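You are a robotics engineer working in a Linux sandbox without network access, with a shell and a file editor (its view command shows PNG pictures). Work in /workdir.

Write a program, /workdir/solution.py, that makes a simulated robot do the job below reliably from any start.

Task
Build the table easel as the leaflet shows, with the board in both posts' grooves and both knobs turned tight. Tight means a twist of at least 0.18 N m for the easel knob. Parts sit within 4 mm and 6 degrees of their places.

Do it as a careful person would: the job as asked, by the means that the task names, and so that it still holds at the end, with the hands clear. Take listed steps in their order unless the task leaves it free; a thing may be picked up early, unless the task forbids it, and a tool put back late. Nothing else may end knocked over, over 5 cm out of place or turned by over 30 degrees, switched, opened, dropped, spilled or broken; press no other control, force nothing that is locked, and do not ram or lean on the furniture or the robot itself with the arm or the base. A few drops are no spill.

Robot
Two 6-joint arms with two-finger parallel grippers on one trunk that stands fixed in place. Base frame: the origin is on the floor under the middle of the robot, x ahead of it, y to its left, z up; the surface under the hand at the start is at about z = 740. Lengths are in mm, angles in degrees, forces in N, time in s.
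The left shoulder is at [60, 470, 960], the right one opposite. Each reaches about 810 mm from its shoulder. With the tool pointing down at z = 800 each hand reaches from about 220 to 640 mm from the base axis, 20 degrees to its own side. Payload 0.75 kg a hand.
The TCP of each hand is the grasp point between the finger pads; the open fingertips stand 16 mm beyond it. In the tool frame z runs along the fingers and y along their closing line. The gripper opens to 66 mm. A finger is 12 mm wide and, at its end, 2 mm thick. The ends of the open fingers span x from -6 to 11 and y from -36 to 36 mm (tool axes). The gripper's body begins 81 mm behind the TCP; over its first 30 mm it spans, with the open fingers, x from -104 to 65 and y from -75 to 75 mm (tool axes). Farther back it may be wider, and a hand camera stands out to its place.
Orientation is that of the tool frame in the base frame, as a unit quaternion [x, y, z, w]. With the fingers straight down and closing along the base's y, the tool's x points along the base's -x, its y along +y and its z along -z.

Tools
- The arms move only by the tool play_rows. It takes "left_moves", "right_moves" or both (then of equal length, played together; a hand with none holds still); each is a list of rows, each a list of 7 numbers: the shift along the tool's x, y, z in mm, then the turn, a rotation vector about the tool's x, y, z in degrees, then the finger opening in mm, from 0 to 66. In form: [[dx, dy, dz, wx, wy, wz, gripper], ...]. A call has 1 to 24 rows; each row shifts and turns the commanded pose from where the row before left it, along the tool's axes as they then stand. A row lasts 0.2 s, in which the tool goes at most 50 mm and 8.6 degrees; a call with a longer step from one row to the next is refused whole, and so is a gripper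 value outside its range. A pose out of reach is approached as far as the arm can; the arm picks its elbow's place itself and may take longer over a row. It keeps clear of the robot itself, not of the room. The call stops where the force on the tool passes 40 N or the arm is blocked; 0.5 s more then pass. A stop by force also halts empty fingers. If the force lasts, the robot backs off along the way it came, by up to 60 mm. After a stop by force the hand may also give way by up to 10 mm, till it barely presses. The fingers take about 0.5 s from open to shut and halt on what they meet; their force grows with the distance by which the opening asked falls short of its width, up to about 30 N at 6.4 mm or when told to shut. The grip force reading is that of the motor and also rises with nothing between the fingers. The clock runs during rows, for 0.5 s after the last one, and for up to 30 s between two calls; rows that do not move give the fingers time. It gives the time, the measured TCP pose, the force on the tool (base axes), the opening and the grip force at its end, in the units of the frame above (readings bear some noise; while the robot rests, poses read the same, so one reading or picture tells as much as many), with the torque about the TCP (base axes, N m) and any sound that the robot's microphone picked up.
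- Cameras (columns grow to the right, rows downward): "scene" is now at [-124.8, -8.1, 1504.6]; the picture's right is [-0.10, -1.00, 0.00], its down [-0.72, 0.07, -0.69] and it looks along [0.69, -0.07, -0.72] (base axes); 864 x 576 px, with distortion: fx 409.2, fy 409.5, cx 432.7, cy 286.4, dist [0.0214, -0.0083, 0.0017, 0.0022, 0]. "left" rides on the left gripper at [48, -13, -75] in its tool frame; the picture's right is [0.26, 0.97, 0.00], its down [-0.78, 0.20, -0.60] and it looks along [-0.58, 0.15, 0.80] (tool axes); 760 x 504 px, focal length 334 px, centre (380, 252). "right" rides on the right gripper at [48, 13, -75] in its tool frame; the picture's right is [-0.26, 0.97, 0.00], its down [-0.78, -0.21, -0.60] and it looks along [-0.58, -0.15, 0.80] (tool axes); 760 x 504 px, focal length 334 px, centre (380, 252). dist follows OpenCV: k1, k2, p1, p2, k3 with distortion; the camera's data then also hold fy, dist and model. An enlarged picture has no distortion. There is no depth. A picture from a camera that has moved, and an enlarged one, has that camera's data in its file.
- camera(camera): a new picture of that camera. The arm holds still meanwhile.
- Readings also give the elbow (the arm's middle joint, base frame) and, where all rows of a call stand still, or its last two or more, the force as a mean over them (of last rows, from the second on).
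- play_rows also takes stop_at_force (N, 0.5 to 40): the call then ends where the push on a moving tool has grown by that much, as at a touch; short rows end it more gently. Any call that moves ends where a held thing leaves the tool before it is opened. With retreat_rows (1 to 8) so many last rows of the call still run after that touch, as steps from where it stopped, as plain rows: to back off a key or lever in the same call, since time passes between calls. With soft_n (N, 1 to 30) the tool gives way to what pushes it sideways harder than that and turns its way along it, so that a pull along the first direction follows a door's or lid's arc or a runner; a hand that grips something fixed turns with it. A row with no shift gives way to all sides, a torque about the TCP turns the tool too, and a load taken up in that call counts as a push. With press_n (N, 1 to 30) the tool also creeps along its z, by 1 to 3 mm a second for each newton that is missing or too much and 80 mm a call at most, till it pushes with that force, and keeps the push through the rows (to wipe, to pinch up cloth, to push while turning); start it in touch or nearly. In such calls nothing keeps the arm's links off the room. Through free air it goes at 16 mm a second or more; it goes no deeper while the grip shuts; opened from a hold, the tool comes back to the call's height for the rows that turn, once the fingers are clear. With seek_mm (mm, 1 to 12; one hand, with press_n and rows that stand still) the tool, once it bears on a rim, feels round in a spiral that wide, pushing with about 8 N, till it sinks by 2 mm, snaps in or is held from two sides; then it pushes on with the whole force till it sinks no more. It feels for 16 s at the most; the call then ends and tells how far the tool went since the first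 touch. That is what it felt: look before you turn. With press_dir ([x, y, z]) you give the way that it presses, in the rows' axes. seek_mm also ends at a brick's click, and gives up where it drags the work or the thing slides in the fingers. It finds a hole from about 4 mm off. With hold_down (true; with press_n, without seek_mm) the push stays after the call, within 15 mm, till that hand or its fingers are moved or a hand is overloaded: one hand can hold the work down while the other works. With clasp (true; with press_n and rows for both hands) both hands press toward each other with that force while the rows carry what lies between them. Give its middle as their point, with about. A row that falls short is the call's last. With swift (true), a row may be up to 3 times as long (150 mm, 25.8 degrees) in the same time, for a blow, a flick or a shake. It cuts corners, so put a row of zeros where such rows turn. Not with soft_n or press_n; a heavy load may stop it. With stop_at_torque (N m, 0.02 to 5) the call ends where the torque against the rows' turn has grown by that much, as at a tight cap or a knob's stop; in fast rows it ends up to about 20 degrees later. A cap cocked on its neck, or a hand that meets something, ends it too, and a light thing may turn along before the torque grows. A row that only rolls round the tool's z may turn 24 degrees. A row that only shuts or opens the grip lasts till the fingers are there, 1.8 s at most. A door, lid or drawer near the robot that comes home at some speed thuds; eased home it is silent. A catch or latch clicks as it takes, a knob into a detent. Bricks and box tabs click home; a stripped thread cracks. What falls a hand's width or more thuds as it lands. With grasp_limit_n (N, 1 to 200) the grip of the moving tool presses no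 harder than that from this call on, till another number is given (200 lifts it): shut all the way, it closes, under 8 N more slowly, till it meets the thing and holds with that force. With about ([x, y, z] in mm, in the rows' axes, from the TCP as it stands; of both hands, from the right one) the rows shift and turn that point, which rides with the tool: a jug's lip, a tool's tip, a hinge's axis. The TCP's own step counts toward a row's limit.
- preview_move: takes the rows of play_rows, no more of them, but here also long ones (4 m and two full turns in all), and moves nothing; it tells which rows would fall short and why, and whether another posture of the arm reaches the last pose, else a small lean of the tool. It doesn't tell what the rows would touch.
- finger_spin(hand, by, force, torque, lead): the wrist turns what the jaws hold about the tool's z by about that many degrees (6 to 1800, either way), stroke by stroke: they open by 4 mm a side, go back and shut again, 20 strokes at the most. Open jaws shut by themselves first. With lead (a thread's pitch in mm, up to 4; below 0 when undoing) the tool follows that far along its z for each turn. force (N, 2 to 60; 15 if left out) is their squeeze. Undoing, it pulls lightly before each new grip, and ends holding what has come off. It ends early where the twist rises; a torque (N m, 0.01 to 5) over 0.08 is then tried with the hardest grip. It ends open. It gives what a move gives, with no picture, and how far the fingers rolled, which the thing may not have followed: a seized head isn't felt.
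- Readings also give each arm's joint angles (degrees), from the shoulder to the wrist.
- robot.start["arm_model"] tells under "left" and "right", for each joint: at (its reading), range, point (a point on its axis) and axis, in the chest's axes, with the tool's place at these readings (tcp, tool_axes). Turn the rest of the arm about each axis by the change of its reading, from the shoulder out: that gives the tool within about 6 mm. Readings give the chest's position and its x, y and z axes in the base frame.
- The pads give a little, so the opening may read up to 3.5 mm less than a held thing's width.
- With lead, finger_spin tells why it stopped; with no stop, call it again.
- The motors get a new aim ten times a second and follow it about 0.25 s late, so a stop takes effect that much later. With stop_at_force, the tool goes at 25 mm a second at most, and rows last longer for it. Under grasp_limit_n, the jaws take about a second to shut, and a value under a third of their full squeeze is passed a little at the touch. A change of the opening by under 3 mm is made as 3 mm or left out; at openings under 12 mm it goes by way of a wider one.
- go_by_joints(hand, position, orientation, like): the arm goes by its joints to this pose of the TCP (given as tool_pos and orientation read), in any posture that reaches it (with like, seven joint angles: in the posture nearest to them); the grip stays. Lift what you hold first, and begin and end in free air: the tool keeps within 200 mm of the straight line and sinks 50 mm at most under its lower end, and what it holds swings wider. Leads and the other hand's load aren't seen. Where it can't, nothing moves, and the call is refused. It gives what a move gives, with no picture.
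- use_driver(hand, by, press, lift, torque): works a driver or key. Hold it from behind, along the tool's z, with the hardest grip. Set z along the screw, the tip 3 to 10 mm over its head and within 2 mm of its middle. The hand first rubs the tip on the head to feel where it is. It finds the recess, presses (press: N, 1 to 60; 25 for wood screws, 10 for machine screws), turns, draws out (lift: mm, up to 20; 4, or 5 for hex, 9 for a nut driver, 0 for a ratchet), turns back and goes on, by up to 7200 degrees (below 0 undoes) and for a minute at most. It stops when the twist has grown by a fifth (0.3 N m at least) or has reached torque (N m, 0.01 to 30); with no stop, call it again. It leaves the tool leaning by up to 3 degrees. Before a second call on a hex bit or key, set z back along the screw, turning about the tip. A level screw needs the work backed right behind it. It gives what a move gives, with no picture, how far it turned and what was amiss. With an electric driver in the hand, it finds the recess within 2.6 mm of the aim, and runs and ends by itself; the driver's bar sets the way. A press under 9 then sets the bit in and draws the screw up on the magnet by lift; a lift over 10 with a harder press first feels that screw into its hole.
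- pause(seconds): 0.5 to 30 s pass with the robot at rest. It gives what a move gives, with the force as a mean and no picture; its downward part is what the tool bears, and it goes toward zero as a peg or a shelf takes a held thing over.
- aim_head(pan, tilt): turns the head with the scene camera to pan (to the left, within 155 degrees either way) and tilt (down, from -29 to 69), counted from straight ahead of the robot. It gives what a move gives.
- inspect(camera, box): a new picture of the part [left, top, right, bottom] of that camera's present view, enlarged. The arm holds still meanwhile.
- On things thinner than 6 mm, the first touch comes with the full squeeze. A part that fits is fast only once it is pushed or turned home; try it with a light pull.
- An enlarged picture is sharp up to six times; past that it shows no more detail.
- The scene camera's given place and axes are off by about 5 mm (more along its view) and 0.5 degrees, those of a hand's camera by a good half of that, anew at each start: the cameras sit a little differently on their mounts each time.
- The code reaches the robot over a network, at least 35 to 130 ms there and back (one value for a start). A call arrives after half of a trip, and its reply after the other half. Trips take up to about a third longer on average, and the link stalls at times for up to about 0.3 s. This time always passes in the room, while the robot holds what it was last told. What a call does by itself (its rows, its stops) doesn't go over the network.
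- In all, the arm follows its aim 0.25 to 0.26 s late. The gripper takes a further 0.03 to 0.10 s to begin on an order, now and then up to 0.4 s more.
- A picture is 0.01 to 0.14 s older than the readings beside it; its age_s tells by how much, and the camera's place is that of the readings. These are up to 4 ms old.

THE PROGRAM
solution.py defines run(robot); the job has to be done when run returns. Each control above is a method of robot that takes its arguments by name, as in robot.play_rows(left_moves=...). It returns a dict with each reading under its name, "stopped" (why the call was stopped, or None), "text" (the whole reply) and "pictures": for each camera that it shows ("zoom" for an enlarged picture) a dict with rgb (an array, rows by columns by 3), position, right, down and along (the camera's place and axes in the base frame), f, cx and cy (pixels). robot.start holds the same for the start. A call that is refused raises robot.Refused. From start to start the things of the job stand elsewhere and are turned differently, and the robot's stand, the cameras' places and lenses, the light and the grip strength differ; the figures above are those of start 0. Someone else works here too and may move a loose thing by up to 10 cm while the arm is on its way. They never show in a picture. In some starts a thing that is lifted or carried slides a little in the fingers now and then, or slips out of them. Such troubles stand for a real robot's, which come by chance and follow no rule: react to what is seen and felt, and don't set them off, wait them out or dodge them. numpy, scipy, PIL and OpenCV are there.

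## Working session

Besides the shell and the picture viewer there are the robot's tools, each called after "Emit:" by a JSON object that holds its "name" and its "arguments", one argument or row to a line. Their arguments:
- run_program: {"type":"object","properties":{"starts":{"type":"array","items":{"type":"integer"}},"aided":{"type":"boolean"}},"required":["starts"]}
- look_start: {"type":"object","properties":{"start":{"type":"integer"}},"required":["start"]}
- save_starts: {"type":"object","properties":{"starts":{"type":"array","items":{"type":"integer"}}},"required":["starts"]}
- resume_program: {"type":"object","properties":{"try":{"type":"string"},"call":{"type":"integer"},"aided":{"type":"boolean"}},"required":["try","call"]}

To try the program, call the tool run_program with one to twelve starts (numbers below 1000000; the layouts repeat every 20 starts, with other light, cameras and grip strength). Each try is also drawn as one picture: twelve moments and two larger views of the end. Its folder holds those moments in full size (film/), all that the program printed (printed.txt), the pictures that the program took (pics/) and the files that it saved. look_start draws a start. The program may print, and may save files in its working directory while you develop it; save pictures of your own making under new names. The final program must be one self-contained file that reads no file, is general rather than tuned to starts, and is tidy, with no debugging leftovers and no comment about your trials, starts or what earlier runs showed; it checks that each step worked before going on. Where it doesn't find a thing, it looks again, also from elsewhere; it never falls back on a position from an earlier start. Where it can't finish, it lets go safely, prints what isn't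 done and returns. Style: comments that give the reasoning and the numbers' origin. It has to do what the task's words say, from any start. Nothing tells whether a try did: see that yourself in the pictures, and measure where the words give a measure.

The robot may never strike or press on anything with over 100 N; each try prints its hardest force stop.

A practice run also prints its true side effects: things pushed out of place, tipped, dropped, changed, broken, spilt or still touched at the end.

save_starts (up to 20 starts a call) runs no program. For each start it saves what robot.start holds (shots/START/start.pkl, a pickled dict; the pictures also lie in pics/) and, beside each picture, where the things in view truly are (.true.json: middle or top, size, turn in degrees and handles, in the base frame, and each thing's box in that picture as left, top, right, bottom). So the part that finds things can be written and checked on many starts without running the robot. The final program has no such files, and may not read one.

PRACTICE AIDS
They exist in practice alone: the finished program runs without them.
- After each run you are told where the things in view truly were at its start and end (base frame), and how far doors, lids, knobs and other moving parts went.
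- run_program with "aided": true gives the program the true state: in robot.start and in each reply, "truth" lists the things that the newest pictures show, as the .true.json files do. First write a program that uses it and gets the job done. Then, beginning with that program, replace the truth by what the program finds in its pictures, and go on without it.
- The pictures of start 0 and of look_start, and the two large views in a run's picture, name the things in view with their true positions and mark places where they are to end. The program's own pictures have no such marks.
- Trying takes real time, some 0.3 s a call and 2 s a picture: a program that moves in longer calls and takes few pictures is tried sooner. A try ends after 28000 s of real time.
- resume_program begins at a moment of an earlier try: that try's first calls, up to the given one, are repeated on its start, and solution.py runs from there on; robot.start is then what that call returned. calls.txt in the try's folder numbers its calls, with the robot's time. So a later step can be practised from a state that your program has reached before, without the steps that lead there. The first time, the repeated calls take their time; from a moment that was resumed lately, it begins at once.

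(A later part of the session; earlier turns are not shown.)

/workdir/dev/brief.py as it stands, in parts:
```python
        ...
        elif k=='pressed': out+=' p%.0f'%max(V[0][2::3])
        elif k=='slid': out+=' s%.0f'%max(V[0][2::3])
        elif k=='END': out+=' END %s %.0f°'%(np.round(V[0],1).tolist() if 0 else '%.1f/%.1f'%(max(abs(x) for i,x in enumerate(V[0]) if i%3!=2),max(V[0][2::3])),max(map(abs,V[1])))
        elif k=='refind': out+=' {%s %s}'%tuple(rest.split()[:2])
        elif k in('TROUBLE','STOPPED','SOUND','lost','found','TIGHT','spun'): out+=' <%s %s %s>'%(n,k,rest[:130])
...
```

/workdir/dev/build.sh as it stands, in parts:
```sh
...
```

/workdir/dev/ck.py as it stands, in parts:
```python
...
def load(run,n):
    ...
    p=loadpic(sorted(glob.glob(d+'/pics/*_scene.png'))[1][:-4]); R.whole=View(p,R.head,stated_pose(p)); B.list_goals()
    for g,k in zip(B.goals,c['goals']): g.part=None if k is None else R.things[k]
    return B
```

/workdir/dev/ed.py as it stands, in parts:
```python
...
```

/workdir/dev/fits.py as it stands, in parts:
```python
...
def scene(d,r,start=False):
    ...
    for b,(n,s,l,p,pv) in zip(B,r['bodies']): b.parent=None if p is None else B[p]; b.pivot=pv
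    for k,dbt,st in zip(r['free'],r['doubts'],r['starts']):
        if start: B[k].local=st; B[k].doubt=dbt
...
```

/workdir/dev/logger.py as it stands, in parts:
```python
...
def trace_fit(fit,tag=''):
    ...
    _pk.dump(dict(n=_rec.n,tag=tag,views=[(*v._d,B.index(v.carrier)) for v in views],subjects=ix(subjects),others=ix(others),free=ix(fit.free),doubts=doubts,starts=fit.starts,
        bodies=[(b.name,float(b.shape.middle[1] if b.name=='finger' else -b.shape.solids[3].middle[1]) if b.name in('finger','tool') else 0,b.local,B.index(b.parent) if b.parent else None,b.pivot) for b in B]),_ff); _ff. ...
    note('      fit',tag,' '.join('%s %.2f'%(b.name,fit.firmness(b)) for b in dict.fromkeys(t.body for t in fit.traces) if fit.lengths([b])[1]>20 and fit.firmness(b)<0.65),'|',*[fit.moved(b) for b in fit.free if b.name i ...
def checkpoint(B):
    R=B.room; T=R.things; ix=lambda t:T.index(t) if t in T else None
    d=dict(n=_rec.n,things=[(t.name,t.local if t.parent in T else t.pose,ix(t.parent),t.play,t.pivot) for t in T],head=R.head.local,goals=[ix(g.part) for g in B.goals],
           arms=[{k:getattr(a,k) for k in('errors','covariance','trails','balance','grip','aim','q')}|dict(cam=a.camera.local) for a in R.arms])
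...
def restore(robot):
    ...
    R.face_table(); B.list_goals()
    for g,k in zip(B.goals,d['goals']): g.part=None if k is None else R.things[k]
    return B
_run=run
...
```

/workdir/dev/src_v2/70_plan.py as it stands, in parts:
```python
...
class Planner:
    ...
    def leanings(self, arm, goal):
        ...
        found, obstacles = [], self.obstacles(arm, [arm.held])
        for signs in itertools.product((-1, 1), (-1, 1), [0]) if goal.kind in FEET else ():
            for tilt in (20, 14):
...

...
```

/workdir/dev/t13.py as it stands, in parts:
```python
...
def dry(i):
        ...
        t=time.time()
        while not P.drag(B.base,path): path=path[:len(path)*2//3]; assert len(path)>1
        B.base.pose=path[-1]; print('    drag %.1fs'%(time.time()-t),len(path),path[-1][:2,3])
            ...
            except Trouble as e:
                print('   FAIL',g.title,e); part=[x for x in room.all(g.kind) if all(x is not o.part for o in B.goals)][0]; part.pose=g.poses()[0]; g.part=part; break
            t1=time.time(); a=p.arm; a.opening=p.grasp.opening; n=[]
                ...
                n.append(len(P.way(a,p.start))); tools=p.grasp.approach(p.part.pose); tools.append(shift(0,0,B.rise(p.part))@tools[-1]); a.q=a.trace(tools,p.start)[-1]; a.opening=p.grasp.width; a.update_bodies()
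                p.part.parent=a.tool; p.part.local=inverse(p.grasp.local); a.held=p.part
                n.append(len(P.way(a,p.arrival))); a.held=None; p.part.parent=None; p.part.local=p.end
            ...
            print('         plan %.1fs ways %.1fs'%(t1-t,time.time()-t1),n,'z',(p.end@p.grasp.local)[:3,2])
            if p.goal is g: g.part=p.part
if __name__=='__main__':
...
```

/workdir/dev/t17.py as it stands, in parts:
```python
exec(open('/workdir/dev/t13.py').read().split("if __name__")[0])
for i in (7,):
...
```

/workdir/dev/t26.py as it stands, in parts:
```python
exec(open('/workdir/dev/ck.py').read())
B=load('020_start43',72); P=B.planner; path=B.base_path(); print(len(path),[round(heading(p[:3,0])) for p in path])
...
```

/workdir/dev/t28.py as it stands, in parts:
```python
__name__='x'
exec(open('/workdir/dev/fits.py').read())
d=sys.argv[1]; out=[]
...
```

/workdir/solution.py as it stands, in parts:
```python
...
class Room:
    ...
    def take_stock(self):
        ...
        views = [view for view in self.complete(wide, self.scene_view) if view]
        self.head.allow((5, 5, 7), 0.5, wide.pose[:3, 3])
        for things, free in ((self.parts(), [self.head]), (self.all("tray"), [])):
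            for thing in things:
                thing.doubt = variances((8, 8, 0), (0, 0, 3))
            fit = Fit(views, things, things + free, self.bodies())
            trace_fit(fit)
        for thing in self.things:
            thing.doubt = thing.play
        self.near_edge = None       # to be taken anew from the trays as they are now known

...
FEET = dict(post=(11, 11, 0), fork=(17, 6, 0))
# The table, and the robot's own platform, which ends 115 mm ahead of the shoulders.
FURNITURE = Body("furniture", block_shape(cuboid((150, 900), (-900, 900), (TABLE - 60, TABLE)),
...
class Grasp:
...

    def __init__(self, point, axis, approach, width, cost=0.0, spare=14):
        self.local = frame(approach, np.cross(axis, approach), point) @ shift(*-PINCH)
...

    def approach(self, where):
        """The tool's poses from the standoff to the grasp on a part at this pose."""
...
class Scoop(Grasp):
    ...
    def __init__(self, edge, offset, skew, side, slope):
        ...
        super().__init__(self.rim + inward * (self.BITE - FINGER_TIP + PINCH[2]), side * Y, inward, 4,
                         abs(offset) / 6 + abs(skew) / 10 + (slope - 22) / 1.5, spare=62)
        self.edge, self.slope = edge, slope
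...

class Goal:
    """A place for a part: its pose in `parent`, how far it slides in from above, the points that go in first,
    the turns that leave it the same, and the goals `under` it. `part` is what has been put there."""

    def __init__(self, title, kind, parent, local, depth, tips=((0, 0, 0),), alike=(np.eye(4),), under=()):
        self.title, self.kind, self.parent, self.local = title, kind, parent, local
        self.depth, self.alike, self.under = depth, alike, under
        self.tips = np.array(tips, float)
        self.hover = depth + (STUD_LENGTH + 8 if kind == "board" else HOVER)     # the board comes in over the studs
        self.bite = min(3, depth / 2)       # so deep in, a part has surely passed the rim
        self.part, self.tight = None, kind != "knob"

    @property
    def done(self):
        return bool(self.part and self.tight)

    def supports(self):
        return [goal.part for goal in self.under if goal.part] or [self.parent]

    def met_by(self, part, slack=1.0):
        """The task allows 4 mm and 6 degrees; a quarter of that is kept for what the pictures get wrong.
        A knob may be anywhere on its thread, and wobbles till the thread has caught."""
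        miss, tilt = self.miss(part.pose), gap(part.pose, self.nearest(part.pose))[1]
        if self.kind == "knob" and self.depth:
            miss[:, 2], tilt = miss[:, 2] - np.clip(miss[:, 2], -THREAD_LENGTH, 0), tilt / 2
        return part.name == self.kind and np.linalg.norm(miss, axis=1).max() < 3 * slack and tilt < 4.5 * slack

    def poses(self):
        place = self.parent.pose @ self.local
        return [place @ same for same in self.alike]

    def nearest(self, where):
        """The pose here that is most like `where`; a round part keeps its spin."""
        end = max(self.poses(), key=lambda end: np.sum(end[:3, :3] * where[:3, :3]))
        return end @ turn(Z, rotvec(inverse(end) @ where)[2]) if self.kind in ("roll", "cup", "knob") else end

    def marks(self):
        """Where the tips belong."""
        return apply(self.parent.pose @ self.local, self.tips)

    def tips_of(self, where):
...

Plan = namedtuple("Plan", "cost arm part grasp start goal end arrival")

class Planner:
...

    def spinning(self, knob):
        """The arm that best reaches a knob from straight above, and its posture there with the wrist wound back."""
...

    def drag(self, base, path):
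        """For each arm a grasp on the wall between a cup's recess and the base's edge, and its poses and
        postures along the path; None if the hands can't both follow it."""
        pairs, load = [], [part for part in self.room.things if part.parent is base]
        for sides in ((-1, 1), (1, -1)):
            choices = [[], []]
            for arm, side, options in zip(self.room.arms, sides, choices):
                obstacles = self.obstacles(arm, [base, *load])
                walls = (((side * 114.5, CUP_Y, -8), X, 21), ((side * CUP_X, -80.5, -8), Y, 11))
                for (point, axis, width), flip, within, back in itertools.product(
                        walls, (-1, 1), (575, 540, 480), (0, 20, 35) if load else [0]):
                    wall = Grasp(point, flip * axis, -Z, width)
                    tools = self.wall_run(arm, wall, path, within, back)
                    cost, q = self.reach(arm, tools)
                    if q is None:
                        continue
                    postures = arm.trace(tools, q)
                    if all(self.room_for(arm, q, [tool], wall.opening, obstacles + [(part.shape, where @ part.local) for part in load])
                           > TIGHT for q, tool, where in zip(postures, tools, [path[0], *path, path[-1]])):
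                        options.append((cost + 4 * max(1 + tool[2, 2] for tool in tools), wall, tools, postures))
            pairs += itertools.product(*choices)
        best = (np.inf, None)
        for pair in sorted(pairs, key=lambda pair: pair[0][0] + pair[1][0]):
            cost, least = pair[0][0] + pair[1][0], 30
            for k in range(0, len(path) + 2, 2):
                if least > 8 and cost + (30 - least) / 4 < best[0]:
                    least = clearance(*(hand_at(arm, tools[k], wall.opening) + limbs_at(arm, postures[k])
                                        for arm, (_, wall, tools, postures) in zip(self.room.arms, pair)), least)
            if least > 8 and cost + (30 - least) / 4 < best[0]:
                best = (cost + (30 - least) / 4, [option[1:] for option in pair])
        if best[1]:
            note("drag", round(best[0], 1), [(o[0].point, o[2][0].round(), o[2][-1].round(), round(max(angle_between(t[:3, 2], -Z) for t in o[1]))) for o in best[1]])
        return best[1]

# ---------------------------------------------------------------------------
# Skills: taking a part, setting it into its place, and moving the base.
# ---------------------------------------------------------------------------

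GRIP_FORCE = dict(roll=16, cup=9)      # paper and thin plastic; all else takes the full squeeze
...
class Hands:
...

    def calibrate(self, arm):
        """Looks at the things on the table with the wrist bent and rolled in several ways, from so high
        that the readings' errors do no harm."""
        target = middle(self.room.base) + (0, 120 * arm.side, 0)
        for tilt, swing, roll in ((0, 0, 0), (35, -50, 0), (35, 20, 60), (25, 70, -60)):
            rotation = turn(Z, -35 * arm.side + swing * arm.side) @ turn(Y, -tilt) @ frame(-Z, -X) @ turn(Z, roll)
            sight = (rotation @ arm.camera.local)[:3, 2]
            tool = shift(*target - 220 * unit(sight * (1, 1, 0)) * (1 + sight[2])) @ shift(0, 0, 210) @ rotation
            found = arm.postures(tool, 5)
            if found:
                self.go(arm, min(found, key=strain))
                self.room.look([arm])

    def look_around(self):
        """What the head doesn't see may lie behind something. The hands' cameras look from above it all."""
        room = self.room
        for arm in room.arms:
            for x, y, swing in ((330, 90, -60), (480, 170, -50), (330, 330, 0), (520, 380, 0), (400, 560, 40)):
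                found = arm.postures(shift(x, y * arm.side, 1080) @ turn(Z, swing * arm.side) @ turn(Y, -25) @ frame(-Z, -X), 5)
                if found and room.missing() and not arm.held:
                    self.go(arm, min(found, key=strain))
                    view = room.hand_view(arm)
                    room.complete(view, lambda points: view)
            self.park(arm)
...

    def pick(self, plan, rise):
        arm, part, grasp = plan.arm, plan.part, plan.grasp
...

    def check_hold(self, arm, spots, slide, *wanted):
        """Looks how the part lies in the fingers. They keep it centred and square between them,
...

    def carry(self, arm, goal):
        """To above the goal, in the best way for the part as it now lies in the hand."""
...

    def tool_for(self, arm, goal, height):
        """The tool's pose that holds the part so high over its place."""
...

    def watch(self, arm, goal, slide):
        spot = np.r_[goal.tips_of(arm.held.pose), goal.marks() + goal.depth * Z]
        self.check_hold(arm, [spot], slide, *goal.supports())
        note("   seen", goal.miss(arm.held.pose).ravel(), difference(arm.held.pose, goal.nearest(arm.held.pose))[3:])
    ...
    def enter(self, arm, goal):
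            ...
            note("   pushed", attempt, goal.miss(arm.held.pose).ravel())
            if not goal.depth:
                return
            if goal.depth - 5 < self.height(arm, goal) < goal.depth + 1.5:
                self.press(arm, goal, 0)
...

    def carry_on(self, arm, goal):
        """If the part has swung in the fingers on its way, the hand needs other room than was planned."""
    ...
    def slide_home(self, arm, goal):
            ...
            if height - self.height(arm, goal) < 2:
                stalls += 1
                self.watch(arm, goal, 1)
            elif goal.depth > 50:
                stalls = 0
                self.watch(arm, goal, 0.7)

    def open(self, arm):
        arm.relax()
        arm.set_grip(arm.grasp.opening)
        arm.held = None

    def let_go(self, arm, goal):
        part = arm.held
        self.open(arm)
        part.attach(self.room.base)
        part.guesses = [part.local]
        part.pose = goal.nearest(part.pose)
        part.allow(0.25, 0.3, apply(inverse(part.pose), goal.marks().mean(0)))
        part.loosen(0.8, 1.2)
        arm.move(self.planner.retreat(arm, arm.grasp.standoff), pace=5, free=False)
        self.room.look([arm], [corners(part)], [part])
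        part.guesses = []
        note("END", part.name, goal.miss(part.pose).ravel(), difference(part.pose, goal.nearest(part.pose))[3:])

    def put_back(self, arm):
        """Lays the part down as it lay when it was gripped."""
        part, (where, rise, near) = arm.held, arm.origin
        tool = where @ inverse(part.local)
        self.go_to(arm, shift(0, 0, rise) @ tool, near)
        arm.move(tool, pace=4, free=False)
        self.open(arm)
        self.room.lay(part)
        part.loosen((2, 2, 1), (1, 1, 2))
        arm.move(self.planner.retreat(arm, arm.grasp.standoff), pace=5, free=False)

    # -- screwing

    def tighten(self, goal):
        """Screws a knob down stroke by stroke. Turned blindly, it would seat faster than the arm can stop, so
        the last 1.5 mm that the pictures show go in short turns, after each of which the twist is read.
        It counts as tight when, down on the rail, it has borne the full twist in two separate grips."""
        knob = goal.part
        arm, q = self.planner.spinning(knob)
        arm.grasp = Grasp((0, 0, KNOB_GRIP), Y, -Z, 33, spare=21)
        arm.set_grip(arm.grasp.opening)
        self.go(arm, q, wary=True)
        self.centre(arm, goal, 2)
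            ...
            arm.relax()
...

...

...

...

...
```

```bash
cd /workdir; cat > /tmp/e2.py <<'EOF'
exec(open('/workdir/dev/ed.py').read())
# ---- plan
sub(70,'''# The table, and the robot's own''','''# The play of a part in its place, as shifts and turns along the base's axes. A post leans by the play of its foot
# over the socket's depth, and takes board, rail and knobs along. Heights have a mm more for the pictures' errors.
PLAY = dict(fork=(0.6, 0.6, 1, 3, 3, 2), post=(0.6, 0.6, 1.3, 2.2, 2.2, 2.5), roll=(3, 2, 1.3, 180, 0.6, 1),
            board=(2, 1.5, 1.3, 2.2, 0.6, 0.8), rail=(6, 6, 1.3, 2.5, 0.6, 3), knob=(6, 6, 1.3, 4, 4, 180),
            cup=(1, 1, 1.3, 1.5, 1.5, 180))
# The table, and the robot's own''')
between(70,'    def __init__(self, point, axis, approach, width','    def approach(self, where):','''    def __init__(self, point, axis, approach, width, cost=0.0, spare=14, leeway=2.0):
        self.local = frame(approach, np.cross(axis, approach), point) @ shift(*-PINCH)
        self.point, self.axis, self.width, self.cost = np.array(point, float), axis, width, cost
        self.opening, self.leeway = min(width + spare, 66), leeway
        self.standoff, self.extra_rise = STANDOFF, 0

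    def holds(self, opening):
        """The pads give by 3.5 mm at most."""
        return opening > max(1.0, self.width - 4.5)

    def fits(self, opening):
        """Wider than this, the fingers have caught something else too. `leeway` is for a part taken askew."""
        return self.holds(opening) and opening < self.width + self.leeway

''')
sub(70,"(slope - 22) / 1.5, spare=62)","(slope - 22) / 1.5, spare=62, leeway=8)")
between(70,'class Goal:','    def poses(self):','''class Goal:
    """A place for a part: its pose in `parent`, how far it slides in from above, the points that go in first,
    the turns that leave it the same, and the goals `under` it."""

    def __init__(self, title, kind, parent, local, depth, tips=((0, 0, 0),), alike=(np.eye(4),), under=()):
        self.title, self.kind, self.parent, self.local = title, kind, parent, local
        self.depth, self.alike, self.under = depth, alike, under
        self.tips = np.array(tips, float)
        self.hover = depth + (STUD_LENGTH + 8 if kind == "board" else HOVER)     # the board comes in over the studs
        self.bite = min(3, depth / 2)       # so deep in, a part has surely passed the rim
        self.seated, self.tight, self.turns = None, kind != "knob", 0.0

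    @property
    def part(self):
        """What has been seen to sit here."""
        return self.seated if self.seated and self.seated.seat is self and not self.seated.guesses else None

    @property
    def done(self):
        return bool(self.part and self.tight)

    def supports(self):
        return [goal.part for goal in self.under if goal.part] or [self.parent]

    def bounds(self, where):
        """For a part near this pose: its place in the base's frame, and its play. A knob may be anywhere on its thread."""
        play = np.array(PLAY[self.kind], float)
        thread = THREAD_LENGTH * np.eye(6)[2] * (self.kind == "knob" and self.depth > 0)
        return inverse(self.parent.pose) @ self.nearest(where), -play - thread, play

    def pivot(self, anchor):
        return apply(inverse(anchor) @ self.local, self.tips.mean(0))

    def met_by(self, part, base):
        anchor, low, high = self.bounds(part.pose)
        step = difference(inverse(base.pose) @ part.pose, anchor, self.pivot(anchor))
        return np.all((step > low - 1) & (step < high + 1))

    def seat(self, part, base):
        part.attach(base)
        part.seat, part.bounds, self.seated = self, self.bounds(part.pose), part
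        part.allow(0.25, 0.3, self.pivot(part.bounds[0]))
        part.confine()

    def resting(self, where):
        """The pose that a part takes when it is let go near `where`."""
        return self.nearest(where)

''')
sub(70,'''Plan = namedtuple(''','''class Berth(Goal):
    """A spot where a part is put down for the time being. Let go there, it sinks into the pose `rest`."""

    def __init__(self, kind, where, rest=None, alike=(np.eye(4),)):
        super().__init__("tray", kind, FURNITURE, where, 0, [SHAPES[kind].middle], alike)
        self.rest = rest

    def supports(self):
        return []

    def seat(self, part, base):
        part.lay()

    def resting(self, where):
        return self.nearest(where) if self.rest is None else self.rest


Plan = namedtuple(''')
sub(70,'''    def spinning(self, knob):''','''    def delivery(self, arm, goal):
        """The plan for a part as it now lies in the hand."""
        arm.grasp.local = inverse(arm.held.local)
        return self.transfer(arm.held, None, 0, goal)

    def berths(self, part):
        """Free spots on the trays, the nearest first, where a part can lie as it was delivered.
        The board needs its ribs, and the roll its cradle."""
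        others = placed(thing for thing in self.room.things if thing is not part)
        rotations = RESTS[part.name][0][1]
        spots = [tray.pose @ shift(x, y, TRAY_FLOOR - TABLE) @ turn(Z, angle) for tray in self.room.all("tray")
                 for x in range(-120, 121, 40) for y in range(-100, 101, 40) for angle in (0, 90)]
        for spot in sorted(spots, key=lambda spot: gap(spot, part.pose)[0]) if part.name not in ("board", "roll") else ():
            ways = [spot @ resting(part.shape, rotation) for rotation in rotations]
            if clearance([(part.shape, shift(0, 0, 9) @ ways[0])], others) > 8:
                spins = turns(Z, 12) if part.name in ("cup", "knob") else [inverse(ways[0]) @ way for way in ways]
                yield Berth(part.name, ways[0], alike=spins)

    def spinning(self, knob):''')
between(70,'    def drag(self, base, path):',None,'''    def drag(self, base, path):
        """For each arm a grasp on the wall between a cup's recess and the base's edge, and its poses and
        postures along the path; None if the hands can't both follow it. Where they come and go,
        each arm needs more room beside the other than while both hold on."""
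        pairs, load = [], [part for part in self.room.things if part.parent is base]
        for sides in ((-1, 1), (1, -1)):
            choices = [[], []]
            for arm, side, options in zip(self.room.arms, sides, choices):
                obstacles = self.obstacles(arm, [base, *load])
                walls = (((side * 114.5, CUP_Y, -8), X, 21), ((side * CUP_X, -80.5, -8), Y, 11))
                for (point, axis, width), flip, within, back in itertools.product(
                        walls, (-1, 1), (575, 540, 480), (0, 20, 35) if load else [0]):
                    wall = Grasp(point, flip * axis, -Z, width, leeway=8)
                    tools = self.wall_run(arm, wall, path, within, back)
                    cost, q = self.reach(arm, tools)
                    if q is None:
                        continue
                    postures = arm.trace(tools, q)
                    loads = [[(part.shape, where @ part.local) for part in load] for where in (path[0], *path, path[-1])]
                    if all(self.room_for(arm, q, [tool], wall.opening, obstacles + more) > TIGHT
                           for q, tool, more in zip(postures, tools, loads)):
                        cost += 4 * max(1 + tool[2, 2] for tool in tools) + self.whim * self.lot.random()
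                        options.append((cost, wall, tools, postures))
            pairs += itertools.product(*choices)
        best, last = (np.inf, None), len(path) + 1
        for pair in sorted(pairs, key=lambda pair: pair[0][0] + pair[1][0]):
            cost, least = pair[0][0] + pair[1][0], 30
            for k in (0, last, *range(1, last, 2)):
                if least > 8 and cost + (30 - least) / 4 < best[0]:
                    hands = [hand_at(arm, tools[k], wall.opening) + limbs_at(arm, postures[k])
                             for arm, (_, wall, tools, postures) in zip(self.room.arms, pair)]
                    more = 16 * (k in (0, last))
                    least = clearance(*hands, least + more) - more
            if least > 8 and cost + (30 - least) / 4 < best[0]:
                best = (cost + (30 - least) / 4, [option[1:] for option in pair])
        note("drag", len(path), round(best[0], 1), [(o[0].point, o[2][0].round(), o[2][-1].round()) for o in best[1] or []])
        return best[1]
''')
# ---- skills
between(80,'    def calibrate(self, arm):','    def look_around(','''    def calibrate(self, arm):
        """Looks at the things on the table with the wrist bent and rolled in several ways, from so high
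        that the readings' errors do no harm. Where a picture doesn't match, the head looks what has moved."""
        matched = 0
        for tilt, swing, roll in ((0, 0, 0), (35, -50, 0), (35, 20, 60), (25, 70, -60)):
            target = middle(self.room.base) + (0, 120 * arm.side, 0)
            rotation = turn(Z, -35 * arm.side + swing * arm.side) @ turn(Y, -tilt) @ frame(-Z, -X) @ turn(Z, roll)
            sight = (rotation @ arm.camera.local)[:3, 2]
            tool = shift(*target - 220 * unit(sight * (1, 1, 0)) * (1 + sight[2])) @ shift(0, 0, 210) @ rotation
            if found := arm.postures(tool, 5):
                self.go(arm, min(found, key=strain))
                try:
                    self.room.look([arm])
                    matched += 1
                except Trouble:
                    note("   no match")
                    self.park(arm)
                    self.room.review()
        self.park(arm)
        if matched < 2:
            raise Trouble(f"the {arm.hand} hand's pictures don't match the head's")

''')
between(80,'    def pick(self, plan, rise):','    def check_hold(','''    def grip(self, plan):
        """Looks from the standoff and from halfway, since the part may have been moved, and closes on it."""
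        arm, part, grasp = plan.arm, plan.part, plan.grasp
        arm.grasp = grasp
        arm.set_grip(grasp.opening)
        self.go_to(arm, grasp.approach(part.pose)[0], plan.start)
        part.loosen((2, 2, 0.5), (0.3, 0.3, 1.5))
        for step in (1, 2):
            self.room.look([arm], [corners(part)], [part])
            tools = grasp.approach(part.pose)
            arm.move(tools[step], pace=4, free=step == 1)
        if not isinstance(grasp, Scoop):
            arm.settle(tools[2], [PINCH], 1.3, 2)
        note("at grasp", difference(arm.tool.pose, tools[2]))
        self.close(arm, grasp, part)

    def pick(self, plan, rise):
        arm, part, grasp = plan.arm, plan.part, plan.grasp
        self.grip(plan)
        lay = part.pose
        if isinstance(grasp, Scoop):
            part.pose = arm.tool.pose @ inverse(grasp.local)
        arm.origin = part.seat or Berth(part.name, part.pose, lay)
        part.attach(arm.tool)
        part.allow((0.4, 0.3, 0.4), (0.5, 0.5, 0.5), grasp.point)
        part.guesses, arm.held = [], part
        arm.move(shift(0, 0, rise + grasp.extra_rise) @ arm.tool.pose, free=False)
        self.check_hold(arm, [corners(part)], 1.5)
        note("lifted", arm.opening, difference(part.local, inverse(grasp.local), grasp.point))

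    def close(self, arm, grasp, part):
        arm.set_grip(0, GRIP_FORCE.get(part.name, 200))
        note("closed", arm.opening, grasp.width)
        if not grasp.fits(arm.opening):
            raise Trouble(f"the fingers didn't close on the {part.name}")

''')
between(80,'    def carry(self, arm, goal):','    def tool_for(','''    def place(self, arm, goal):
        self.carry(arm, goal)
        self.enter(arm, goal)
        self.slide_home(arm, goal)
        self.let_go(arm, goal)

    def carry(self, arm, goal):
        """To above the goal."""
        plan = self.planner.delivery(arm, goal)
        if not plan:
            raise Trouble(f"the {arm.hand} hand can't bring the {arm.held.name} there as it holds it")
        self.go_to(arm, shift(0, 0, goal.hover) @ plan.end @ arm.grasp.local, plan.arrival)

''')
sub(80,'''    def watch(self, arm, goal, slide):
        spot = np.r_[goal.tips_of(arm.held.pose), goal.marks() + goal.depth * Z]
        self.check_hold(arm, [spot], slide, *goal.supports())''','''    def watch(self, arm, goal, slide, aiming=True):
        """Looks at the part and its place. What it goes into has to be in sight only while `aiming`."""
        spot = np.r_[goal.tips_of(arm.held.pose), goal.marks() + goal.depth * Z]
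        self.check_hold(arm, [spot], slide, *goal.supports() * aiming)''')
between(80,'''            if not goal.depth:
                return
            if goal.depth - 5''','    def carry_on(','''            if not goal.depth or self.started(arm, goal):
                return
            arm.move(shift(0, 0, goal.depth + 9 - goal.miss(arm.held.pose)[:, 2].min()) @ arm.tool.pose, pace=4, free=False)
            self.watch(arm, goal, 1)
        raise Trouble(f"the {arm.held.name} doesn't go in")

    def started(self, arm, goal):
        """Whether the part is past the rim. Halfway down a chamfer it is held up only by the joints' friction,
        so from there it is urged on toward the middle."""
        for urge in (True, True, False):
            if goal.depth - 5 < self.height(arm, goal) < goal.depth + 1.5:
                self.press(arm, goal, 0)
            if self.height(arm, goal) > goal.depth - 1.2:
                break
            self.watch(arm, goal, 0.7)
            height, aside = self.height(arm, goal), np.abs(goal.miss(arm.held.pose)[:, :2]).max()
            if height < goal.depth - goal.bite and aside < 3:
                return True
            if not urge or height > goal.depth - 1.2 or aside > 4:
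                break
            arm.nudge(self.tool_for(arm, goal, goal.depth - 8), self.tips(arm, goal), free=False)
            note("   urged", goal.miss(arm.held.pose).ravel())
        return False

''')
sub(80,'''                stalls += 1
                self.watch(arm, goal, 1)
            elif goal.depth > 50:
                stalls = 0
                self.watch(arm, goal, 0.7)''','''                stalls += 1
                self.watch(arm, goal, 1, aiming=False)
            elif goal.depth > 50:
                stalls = 0
                self.watch(arm, goal, 0.7, aiming=False)''')
between(80,'    def open(self, arm):','    # -- screwing','''    def open(self, arm):
        arm.relax()
        arm.set_grip(arm.grasp.opening)
        arm.held = None

    def back_off(self, arm):
        arm.move(self.planner.retreat(arm, arm.grasp.standoff), pace=5, free=False)

    def let_go(self, arm, goal):
        """The part should drop the rest of the way into its place, but may stay as it was held."""
        part, held = arm.held, arm.held.pose
        self.open(arm)
        part.pose = goal.resting(held)
        goal.seat(part, self.room.base)
        goal.turns = 0.0
        part.guesses = [part.local @ inverse(part.pose) @ held]
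        part.loosen(0.8, 1.2)
        self.back_off(arm)
        self.room.look([arm], [corners(part)], [part])
        part.guesses = []
        note("END", part.name, goal.miss(part.pose).ravel(), difference(part.pose, goal.nearest(part.pose))[3:])

    def set_down(self, arm):
        """The last resort: straight down till part or hand is about to touch, and let go there."""
        part, tools = arm.held, [arm.tool.pose]
        obstacles = self.planner.obstacles(arm, [part])
        while arm.trace([lower := shift(0, 0, -3) @ tools[-1]], arm.q) and clearance(
                hand_at(arm, lower, arm.opening) + [(part.shape, lower @ part.local)], obstacles, 2) > 0:
            tools.append(lower)
        arm.move(tools[-1], free=False)
        self.open(arm)
        part.lay()
        self.back_off(arm)

''')
between(80,'    def tighten(self, goal):','    def centre(','''    def tighten(self, goal):
        """Screws a knob down stroke by stroke. Turned blindly, it would seat faster than the arm can stop, so
        the last of the thread, by the count of turns or by the pictures, goes in short steps, after each of which
        the twist is read. It counts as tight when, down on the rail, it has borne the full twist in two separate grips."""
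        knob = goal.part
        arm, q = self.planner.spinning(knob)
        arm.grasp = Grasp((0, 0, KNOB_GRIP), Y, -Z, 33, spare=21)
        arm.set_grip(arm.grasp.opening)
        self.go(arm, q, wary=True)
        self.centre(arm, goal, 2)
        frictions, borne = [], 0
        for stroke in range(16):
            self.close(arm, arm.grasp, knob)
            height, wound = THREAD_LENGTH + goal.miss(knob.pose)[0, 2], arm.q[5]
            blind = 0 if borne else 360 * min(height - 0.5, THREAD_LENGTH - 0.9 - goal.turns)
            twist = self.stroke(arm, blind, np.median(frictions or [0.08]), borne)
            goal.turns += (arm.q[5] - wound) / 360
            note("   spun", stroke, round(height, 1), round(twist, 2), round(arm.q[5]), arm.opening, round(goal.turns, 2))
            self.open(arm)
            borne = borne + 1 if twist > TIGHT_TWIST else 0
            if borne == 2:
                break
            if arm.q[5] > 0:
                frictions.append(-arm.roll(-STROKE - arm.q[5]))
            self.centre(arm, goal, 0.7)
        arm.move(shift(0, 0, SPIN_STANDOFF) @ arm.tool.pose, free=False)
        self.room.look([arm], [corners(knob)], [knob])
        height = THREAD_LENGTH + goal.miss(knob.pose)[0, 2]
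        note("TIGHT", borne, round(height, 1), round(goal.turns, 2), np.round(frictions, 2))
        if borne < 2 or height > 2.5:
            raise Trouble("the knob isn't tight on the rail")
        goal.tight = True

''')
sub(80,'''    # -- moving the base
''','''    def shove(self, plan, way):
        """Grips a part in its place and moves it a few mm. Each try leads by 3 mm more, which is about 0.6 N."""
        arm = plan.arm
        self.grip(plan)
        target = shift(*way) @ arm.tool.pose
        for lead in range(0, 16, 3):
            if difference(target, arm.tool.pose, PINCH)[:3] @ unit(way) > 0.7:
                arm.move(shift(*lead * unit(way)) @ target, pace=2, free=False)
                note("   shoved", lead, difference(target, arm.tool.pose, PINCH)[:3])
        self.open(arm)
        self.back_off(arm)

    # -- moving the base
''')
sub(80,'''            path = path[:len(path) * 2 // 3]
''','''            path = path[:-2]
''')
# ---- job
between(90,'class PostTops:',None,'''class Uprights:
    """The base's frame, shifted and turned to where the two posts' tops put it. The posts have some play
    in their sockets, and board, rail and knobs have to meet them where they stand."""

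    def __init__(self, goals):
        self.goals = goals

    @property
    def pose(self):
        left, right = (apply(goal.part.pose if goal.part else goal.poses()[0], (0, 0, POST_LENGTH)) for goal in self.goals)
        return frame(Z, right - left, (left + right) / 2) @ shift(0, 0, SOCKET_DEPTH - POST_LENGTH)


class Builder:
    def __init__(self, robot):
        self.room = Room(robot)
        self.hands = Hands(self.room)
        self.planner = self.hands.planner
        self.goals, self.trouble = [], None
        self.bound_for, self.deliveries = None, 0       # of the part that was taken last

    @property
    def base(self):
        return self.room.base

    @property
    def carrier(self):
        return next((arm for arm in self.room.arms if arm.held), None)

    def prepare(self):
        room = self.room
        for arm in room.arms:
            room.fit_camera(arm)
            arm.jump(self.hands.home(arm))
        room.face_table()
        room.take_stock()
        if not room.all("base"):
            self.hands.look_around()
        if not room.all("base"):
            raise Trouble("the base isn't to be seen")
        for arm in room.arms:
            self.hands.calibrate(arm)
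        if room.missing():
            self.hands.look_around()
        if len(room.all("tray")) < 2:
            raise Trouble("a tray isn't to be seen")
        self.list_goals()

    def list_goals(self):
        """Of each pair the place that is harder to reach from the parts' tray comes first."""
        base, sides, flips = self.base, dict(left=-1, right=1), [a @ b for a in turns(Z, 2) for b in turns(X, 2)]
        forks = [Goal(f"{side} fork", "fork", base, shift(sides[side] * FORK_X, FORK_Y, -SOCKET_DEPTH) @ turn(Z, 90),
                      SOCKET_DEPTH, alike=turns(Z, 2)) for side in ("right", "left")]
        roll = Goal("paper roll", "roll", base, shift(0, FORK_Y, NOTCH_FLOOR + 5 - SOCKET_DEPTH) @ turn(Y, 90), 18,
                    [(0, 0, -FORK_X), (0, 0, FORK_X)], [a @ b for a in turns(Z, 12) for b in turns(X, 2)], forks)
        posts = [Goal(f"{side} post", "post", base, shift(s * POST_X, 0, -SOCKET_DEPTH) @ turn(Z, 90 + 90 * s),
                      SOCKET_DEPTH) for side, s in sides.items()]
        uprights, top = Uprights(posts), POST_LENGTH - SOCKET_DEPTH
        board = Goal("board", "board", uprights, shift(0, 0, BOARD_HEIGHT / 2), top,
                     [(s * BOARD_WIDTH / 2, 0, -BOARD_HEIGHT / 2) for s in (-1, 1)], flips, posts)
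        rail = Goal("rail", "rail", uprights, shift(0, 0, top + RAIL_THICKNESS / 2), STUD_LENGTH,
                    [(s * POST_X, 0, -RAIL_THICKNESS / 2) for s in (-1, 1)], flips, [*posts, board])
        knobs = [Goal(f"{side} knob", "knob", uprights, shift(s * POST_X, 0, top + RAIL_THICKNESS + THREAD_LENGTH),
                      STUD_LENGTH - RAIL_THICKNESS - THREAD_LENGTH, alike=turns(Z, 12), under=[*posts, rail])
                 for side, s in sides.items()]
        cups = [Goal(f"{side} cup", "cup", base, shift(sides[side] * CUP_X, CUP_Y, -SOCKET_DEPTH), SOCKET_DEPTH,
                     alike=turns(Z, 16)) for side in ("right", "left")]
        self.goals, self.rail = [*forks, roll, *posts, board, rail, *knobs, *cups], rail

    # -- the base

    def base_path(self):
        """Both studs are in reach of a hand from above only if the base lies across, near the table's edge.
        It is turned midway between the trays, by a quarter turn or so at a time, with its corners on the table."""
        right, left = sorted((corners(tray)[:, 1] for tray in self.room.all("tray")), key=np.mean)
        between, spare = (right.max() + left.min()) / 2, max(0, (left.min() - right.max()) / 2 - 138)
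        place = shift(self.room.area()[0][0] + 92, np.clip(0, between - spare, between + spare), BASE_TOP) @ turn(Z, -90)
        distance, angle = gap(place, self.base.pose)
        if distance < 22 and angle < 8:
            return None
        marks = [self.base.pose]
        if angle > 25:
            now = heading(self.base.pose[:3, 0])
            rest = wrap(-90 - now)
            pivot = shift(max(self.room.area()[0][0] + 140, 375), between, BASE_TOP)
            marks += [pivot @ turn(Z, now), pivot @ turn(Z, now + (rest if angle < 110 else rest / 2))]
        if angle < 110:
            marks.append(place)
        path = marks[:1]
        for a, b in zip(marks, marks[1:]):
            count = int(np.dot(gap(a, b), (1, 1.7)) / 16) + 1      # a recess goes 1.7 mm for each degree
            path += [blend(a, b, k / count) for k in range(1, count + 1)]
        return path

    # -- the parts

    def survey(self):
        """Clears the view, finds what has moved, and notes what has dropped into a place of its own accord."""
        for arm in self.room.arms:
            self.hands.park(arm)
        self.room.review()
        if self.room.missing():
            self.hands.look_around()
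        for part in self.room.parts():
            if not part.seat and not self.room.holder(part):
                goal = next((goal for goal in self.goals
                             if goal.kind == part.name and not goal.part and goal.met_by(part, self.base)), None)
                if goal:
                    goal.seat(part, self.base)
                elif not part.bounds:
                    part.lay()
        checkpoint(self)

    def sunk(self, part):
        """How deep a part is in one of the places for its kind, whichever way it is turned there."""
        misses = [(goal, goal.miss(part.pose)) for goal in self.goals if goal.kind == part.name]
        return max([0] + [goal.depth - miss[:, 2].min() for goal, miss in misses if np.abs(miss[:, :2]).max() < 6])

    def rise(self, part):
        """How far a part has to be lifted to be free."""
        return max(30, self.sunk(part) + HOVER)

    def stations(self, goal):
        """Places on the easel where a part can be put to be taken anew, by the other hand or from another side."""
        if goal.kind == "post":
            return [Goal("socket", "post", self.base, goal.local @ spin, goal.depth) for spin in turns(Z, 4)[1:]]
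        if goal.kind == "fork":
            return [other for other in self.goals if other.kind == "fork" and other is not goal and not other.part]
        if goal.kind == "knob":
            top = goal.local[2, 3] - THREAD_LENGTH
            return [Goal("rail's top", "knob", goal.parent, shift(x, 0, top), 0, alike=turns(Z, 12), under=goal.under)
                    for x in (-70, -45, -20)]
        return []

    def plan(self, goal):
        """The best plan that brings a part to the goal, else to a station or a berth from where it can get there."""
        earlier = [other.part for other in self.goals[:self.goals.index(goal)]]
        parts = [part for part in self.room.all(goal.kind) if part not in earlier]

        def two_legs(part, stops):
            for stop in stops:
                first = self.planner.transfer(part, part.pose, self.rise(part), stop)
                second = first and self.planner.transfer(part, first.end, max(30, stop.depth + HOVER), goal)
                if second:
                    yield first._replace(cost=first.cost + second.cost)

        plans = [plan for part in parts if (plan := self.planner.transfer(part, part.pose, self.rise(part), goal))]
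        plans = plans or [plan for part in parts for plan in two_legs(part, self.stations(goal))]
        plans = plans or [plan for part in parts for plan in two_legs(part, itertools.islice(self.planner.berths(part), 0, 40, 4))]
        if not plans:
            raise Trouble(f"no hand can bring a {goal.kind} to its place")
        plan = min(plans, key=lambda plan: plan.cost)
        note("PLAN", goal.title, "->", plan.goal.title, round(plan.cost, 1), plan.arm.hand, plan.grasp.point, plan.start.round(), plan.arrival.round())
        return plan

    def berth(self, arm):
        """Where a held part can be put down: where it came from if that is still free, else on a tray."""
        part, origin = arm.held, arm.origin
        others = placed(thing for thing in self.room.parts() if thing is not part)
        free = origin.parent is not FURNITURE or clearance([(part.shape, shift(0, 0, 4) @ origin.local)], others) > 0
        places = itertools.chain([origin] * bool(free), self.planner.berths(part))
        return next((place for place in places if self.planner.delivery(arm, place)), None)

    def advance(self, goal, failures):
        """One step toward filling a place. After a failure, a part that is still in a hand is taken on to where
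        it was bound. If it can't get there, or has failed to three times, it is put down to be taken anew."""
        if not self.carrier:
            if any(goal in other.under and other.part for other in self.goals) and not goal.part:
                raise Trouble("other parts are in its way")
            if goal.kind != "cup" and failures < 6 and (path := self.base_path()):
                return self.hands.drag(self.base, path)
            if goal.part:
                return self.hands.tighten(goal)
            plan = self.plan(goal)
            self.bound_for, self.deliveries = plan.goal, 0
            self.hands.pick(plan, self.rise(plan.part))
        arm = self.carrier
        self.deliveries += 1
        if self.deliveries > 3 or not self.planner.delivery(arm, self.bound_for):
            self.bound_for = self.berth(arm) or self.bound_for
            note("PLAN put down ->", self.bound_for.title, "[]")
        self.hands.place(arm, self.bound_for)

    def lean(self):
        """The level shift that would bring the rail over the sockets, seen in one picture with the base."""
        rail = self.rail.part
        self.base.loosen((1, 1, 0), (0, 0, 0.5))
        for part in self.room.parts():
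            if part.name in ("post", "board", "rail", "knob"):
                on_top = part.name in ("rail", "knob")
                part.loosen(on_top * np.array([0.5, 2.5, 0]), (1, 0, 0.3))
        self.room.look([], [np.r_[corners(self.base), corners(rail)]], [self.base, rail])
        note("LEAN", rail.local[:3, 3], *[knob.local[:3, 3] for knob in self.room.all("knob")])
        return -rail.local[1, 3] * self.base.pose[:3, 1]

    def set_upright(self):
        """Tightening can leave the frame leaning in its sockets by as much as the task's 4 mm allow. From half of
        that on it is set upright, held by the rail so that the knobs aren't disturbed."""
        for _ in range(3):
            way, rail = self.lean(), self.rail.part
            across = [grasp for grasp in grasps("rail", rail.pose) if grasp.axis[1]]
            plan = np.linalg.norm(way) > 2 and self.planner.transfer(rail, rail.pose, 0, Berth("rail", rail.pose), across)
            if not plan:
                break
            self.hands.shove(plan, way)
            self.hands.park(plan.arm)

    def recover(self):
        """Frees the hands after a step went wrong. A part that is still held is lifted clear.
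        One that is gone may have dropped back to where it came from, or into its place."""
        for arm in self.room.arms:
            part = arm.held
            arm.jump(arm.q)
            if part:
                arm.set_grip(0, GRIP_FORCE.get(part.name, 200))
            if part and arm.grasp.holds(arm.opening):
                arm.move(shift(0, 0, self.rise(part)) @ arm.tool.pose, free=False)
            elif part or arm.grip == 0:
                if part:
                    guesses = [part.pose, self.bound_for.resting(part.pose)]
                    part.pose = arm.origin.resting(part.pose)
                    arm.origin.seat(part, self.base)
                    part.guesses = [part.local @ inverse(part.pose) @ guess for guess in guesses]
                self.hands.open(arm)
                self.hands.back_off(arm)

    def attempt(self, step, *arguments):
        """Whatever goes wrong in a step, the hands still have to be freed and the outcome told."""
        try:
            step(*arguments)
            return True
        except Exception as trouble:
            note("TROUBLE", step.__name__, trouble, "" if isinstance(trouble, Trouble) else _tb.format_exc())
            self.trouble = trouble
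            return False

    def work(self, step, *arguments):
        worked = self.attempt(step, *arguments)
        if not worked:
            self.attempt(self.recover)
        self.attempt(self.survey)
        return worked

    def put_away(self):
        if berth := self.berth(self.carrier):
            self.bound_for = berth
            self.hands.place(self.carrier, berth)

    def build(self):
        """Each place gets 14 steps, 8 of which may fail. The leaflet's order is binding,
        so the work ends at a place that stays empty."""
        if not self.goals and not any(self.attempt(self.prepare) for _ in range(3)):
            return print(f"Nothing is built: {self.trouble}.")
        steps, failures = Counter(), Counter()
        while (goal := next((goal for goal in self.goals if not goal.done), None)) and steps[goal] < 14 and failures[goal] < 8:
            steps[goal] += 1
            self.planner.whim = 2.0 * failures[goal]
            failures[goal] += not self.work(self.advance, goal, failures[goal])
        cause = self.trouble
        if self.carrier:
            self.work(self.put_away)
        if self.carrier:
            self.work(self.hands.set_down, self.carrier)
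        upright = not goal and any(self.work(self.set_upright) for _ in range(2))
        undone = [goal.title + " (in place, not tight)" * bool(goal.part) for goal in self.goals if not goal.done]
        unseen = [goal.title for goal in self.goals if goal.part in self.room.unseen]
        print(f"Not done: {', '.join(undone)}. Last trouble: {cause}." if undone else "The easel is built.")
        if unseen:
            print(f"Put in place, but not made out at the last look: {', '.join(unseen)}.")
        if not undone and not upright:
            print("It isn't checked that the frame stands upright.")


def run(robot):
    Builder(robot).build()
''')
sub(60,'''        if not self.all("base"):
            raise Trouble("the base isn't to be seen")
        self.head.allow''','''        self.head.allow''')
sub(60,'''        for things, free in ((self.parts(), [self.head]), (self.all("tray"), [])):
            for thing in things:
                thing.doubt = variances((8, 8, 0), (0, 0, 3))
            fit = Fit(views, things, things + free, self.bodies())
            trace_fit(fit)
''','''        for things, free in ((self.parts(), [self.head]), (self.all("tray"), [])):
            for thing in things:
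                thing.doubt = variances((8, 8, 0), (0, 0, 3))
            if things:
                fit = Fit(views, things, things + free, self.bodies())
                trace_fit(fit)
''')
EOF
python3 /tmp/e2.py
python3 - <<'EOF'
import re
p='/workdir/dev/logger.py'; s=open(p).read()
s=s.replace("B.index(b.parent) if b.parent else None,b.pivot) for b in B]),_ff)","B.index(b.parent) if b.parent else None,b.pivot) for b in B],bounds=[b.bounds for b in B]),_ff)")
s=s.replace("if b.name in('tool','head')])","if b.name in('tool','head')],'|',*['%.2f'%fit.support([b for b in subjects if b.name!='finger' and not(b.parent and b.parent.name=='tool')],[v]) for v in views[:3]])")
s=s.replace("head=R.head.local,goals","bounds=[t.bounds for t in T],tight=[g.tight for g in B.goals],head=R.head.local,goals")
s=s.replace("    for g,k in zip(B.goals,d['goals']): g.part=None if k is None else R.things[k]\n","    for t in R.things:\n        if not t.parent: t.lay()\n    for g,k,tight in zip(B.goals,d['goals'],d['tight']):\n        if k is not None: g.seat(R.things[k],B.base); g.tight=tight\n")
open(p,'w').write(s)
p='/workdir/dev/fits.py'; s=open(p).read()
s=s.replace("    for k,dbt,st in zip(","    for b,bd in zip(B,r.get('bounds',[])): b.bounds=bd\n    for k,dbt,st in zip(")
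open(p,'w').write(s)
p='/workdir/dev/ck.py'; s=open(p).read()
s=s.replace("    for g,k in zip(B.goals,c['goals']): g.part=None if k is None else R.things[k]\n","    for t in R.things:\n        if not t.parent: t.lay()\n    for g,k,tight in zip(B.goals,c['goals'],c.get('tight',[1]*11)):\n        if k is not None: g.seat(R.things[k],B.base); g.tight=tight\n")
open(p,'w').write(s)
p='/workdir/dev/t13.py'; s=open(p).read()
s=s.replace("path=path[:len(path)*2//3]","path=path[:-2]").replace("part.pose=g.poses()[0]; g.part=part; break","part.pose=g.poses()[0]; g.seat(part,B.base); break").replace("if p.goal is g: g.part=p.part","p.goal.seat(p.part,B.base)").replace("p.part.parent=a.tool; p.part.local","p.part.attach(a.tool); p.part.local")
open(p,'w').write(s)
p='/workdir/dev/brief.py'; s=open(p).read()
s=s.replace("        elif k=='slid'","        elif k=='urged': out+=' u%.0f'%max(V[0][2::3])\n        elif k=='relocate': out+=' {RELOC %s}'%rest[:60]\n        elif k in('LEAN','shoved'): out+='\\n  %s %s'%(k,rest)\n        elif k=='slid'")
s=s.replace("out+=' {%s %s}'%tuple(rest.split()[:2])","out+=' {%s %s%s}'%(rest.split()[0],rest.split()[1][0],' free'*('free' in rest))")
open(p,'w').write(s)
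EOF
dev/build.sh -; python3 -m pyflakes solution.py 2>&1 | head
```

```text
python3.13: No module named pyflakes
```

```bash
cd /workdir; cat > /tmp/e3.py <<'EOF'
exec(open('/workdir/dev/ed.py').read())
sub(70,"if goal.kind in FEET else ():","if goal.kind in FEET and goal.depth else ():")
sub(60,"if missed or not wanted and fit.support(still) < SOUND:","if missed or not wanted and fit.support(still) < SOUND - 0.1:")
EOF
python3 /tmp/e3.py
cat > dev/t29.py <<'EOF'
"""t29.py layout:yaw ... : dry drags with ways"""
exec(open('/workdir/dev/t13.py').read().split("if __name__")[0])
for arg in sys.argv[1:]:
    i,*yaw=map(int,arg.split(':')); B=mock(i); P=B.planner; room=B.room
    if yaw: B.base.pose=shift(*B.base.pose[:3,3])@turn(Z,yaw[0])
    out='%s base %s %.0f:'%(arg,B.base.pose[:2,3].round(),heading(B.base.pose[:3,0])); t=time.time()
    for k in range(7):
        path=B.base_path()
        if not path: break
        full=len(path)
        while len(path)>1 and not (plan:=P.drag(B.base,path)): path=path[:-2]
        if len(path)<2: out+=' NOPLAN'; break
        walls,runs,PS=zip(*plan)
        try:
            for a,w,ps in zip(room.arms,walls,PS): a.opening=w.opening; P.way(a,ps[0]); a.q=ps[0]; a.update_bodies()
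            B.base.pose=path[-1]
            for a,ps in zip(room.arms,PS): a.q=ps[-1]; a.update_bodies()
            for a in room.arms: P.way(a,B.hands.home(a)); a.q=B.hands.home(a); a.update_bodies()
        except Trouble as e: out+=' [%s]'%e; B.base.pose=path[-1]
        for a in room.arms: a.q=B.hands.home(a); a.update_bodies()
        out+=' %d/%d->%.0f'%(len(path),full,heading(path[-1][:3,0]))
    print(out,'%.0fs'%(time.time()-t),flush=True)
EOF
export OMP_NUM_THREADS=1 OPENBLAS_NUM_THREADS=1
(timeout 560 python3 dev/t29.py 3 8 18 1 6 7 > /tmp/a.txt 2>&1 &) ; timeout 560 python3 dev/t29.py 10 13 0 3:37 3:130 3:60 3:100 > /tmp/b.txt 2>&1; sleep 5; cat /tmp/a.txt /tmp/b.txt
```

```text
3 base [393.  -9.] 80: 13/13->-5 16/16->-90 6s
8 base [453.  44.] -168: 19/19->-90 23s
10 base [502.  -8.] 13: 20/20->-90 3s
13 base [445. -27.] 9: 21/21->-90 4s
0 base [418. -96.] -93: 7/7->-90 3s
3:37 base [393.  -9.] 37: 10/10->-26 13/13->-90 6s
3:130 base [393.  -9.] 130: 7/11->165 18/18->-90 7s
3:60 base [393.  -9.] 60: 9/11->4 16/16->-90 7s
3:100 base [393.  -9.] 100: 11/13->168 17/17->-90 7s
```

```bash
cd /workdir; sleep 20; cat /tmp/a.txt; ps aux | grep t29 | head -3
```

```text
3 base [393.  -9.] 80: 13/13->-5 16/16->-90 6s
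8 base [453.  44.] -168: 19/19->-90 23s
agent     8555  0.0  0.0   7696  3288 ?        S    14:35   0:00 timeout 560 python3 dev/t29.py 3 8 18 1 6 7
agent     8578  0.0  0.0   4320  2692 ?        S    14:36   0:00 grep t29
```

```bash
cd /workdir; export OMP_NUM_THREADS=1 OPENBLAS_NUM_THREADS=1; timeout 500 python3 dev/t29.py 18:180 18:165 18:-160 8:170 8:150 8:-150 > /tmp/b.txt 2>&1;  cat /tmp/a.txt /tmp/b.txt
```

```text
3 base [393.  -9.] 80: 13/13->-5 16/16->-90 6s
8 base [453.  44.] -168: 19/19->-90 23s
18 base [443. -53.] 176: 3/19->176 17/17->-90 38s
1 base [453. -17.] 5: 20/20->-90 4s
18:180 base [443. -53.] 180: 19/19->-90 3s
18:165 base [443. -53.] 165: 5/21->165 18/18->-90 16s
18:-160 base [443. -53.] -160: 17/17->-90 3s
8:170 base [453.  44.] 170: 21/21->-90 4s
8:150 base [453.  44.] 150: 7/13->159 8/8->-146 12/12->-90 12s
8:-150 base [453.  44.] -150: 17/17->-90 4s
```

```bash
cd /workdir; cat /tmp/a.txt; dev/build.sh -
```

```text
3 base [393.  -9.] 80: 13/13->-5 16/16->-90 6s
8 base [453.  44.] -168: 19/19->-90 23s
18 base [443. -53.] 176: 3/19->176 17/17->-90 38s
1 base [453. -17.] 5: 20/20->-90 4s
```

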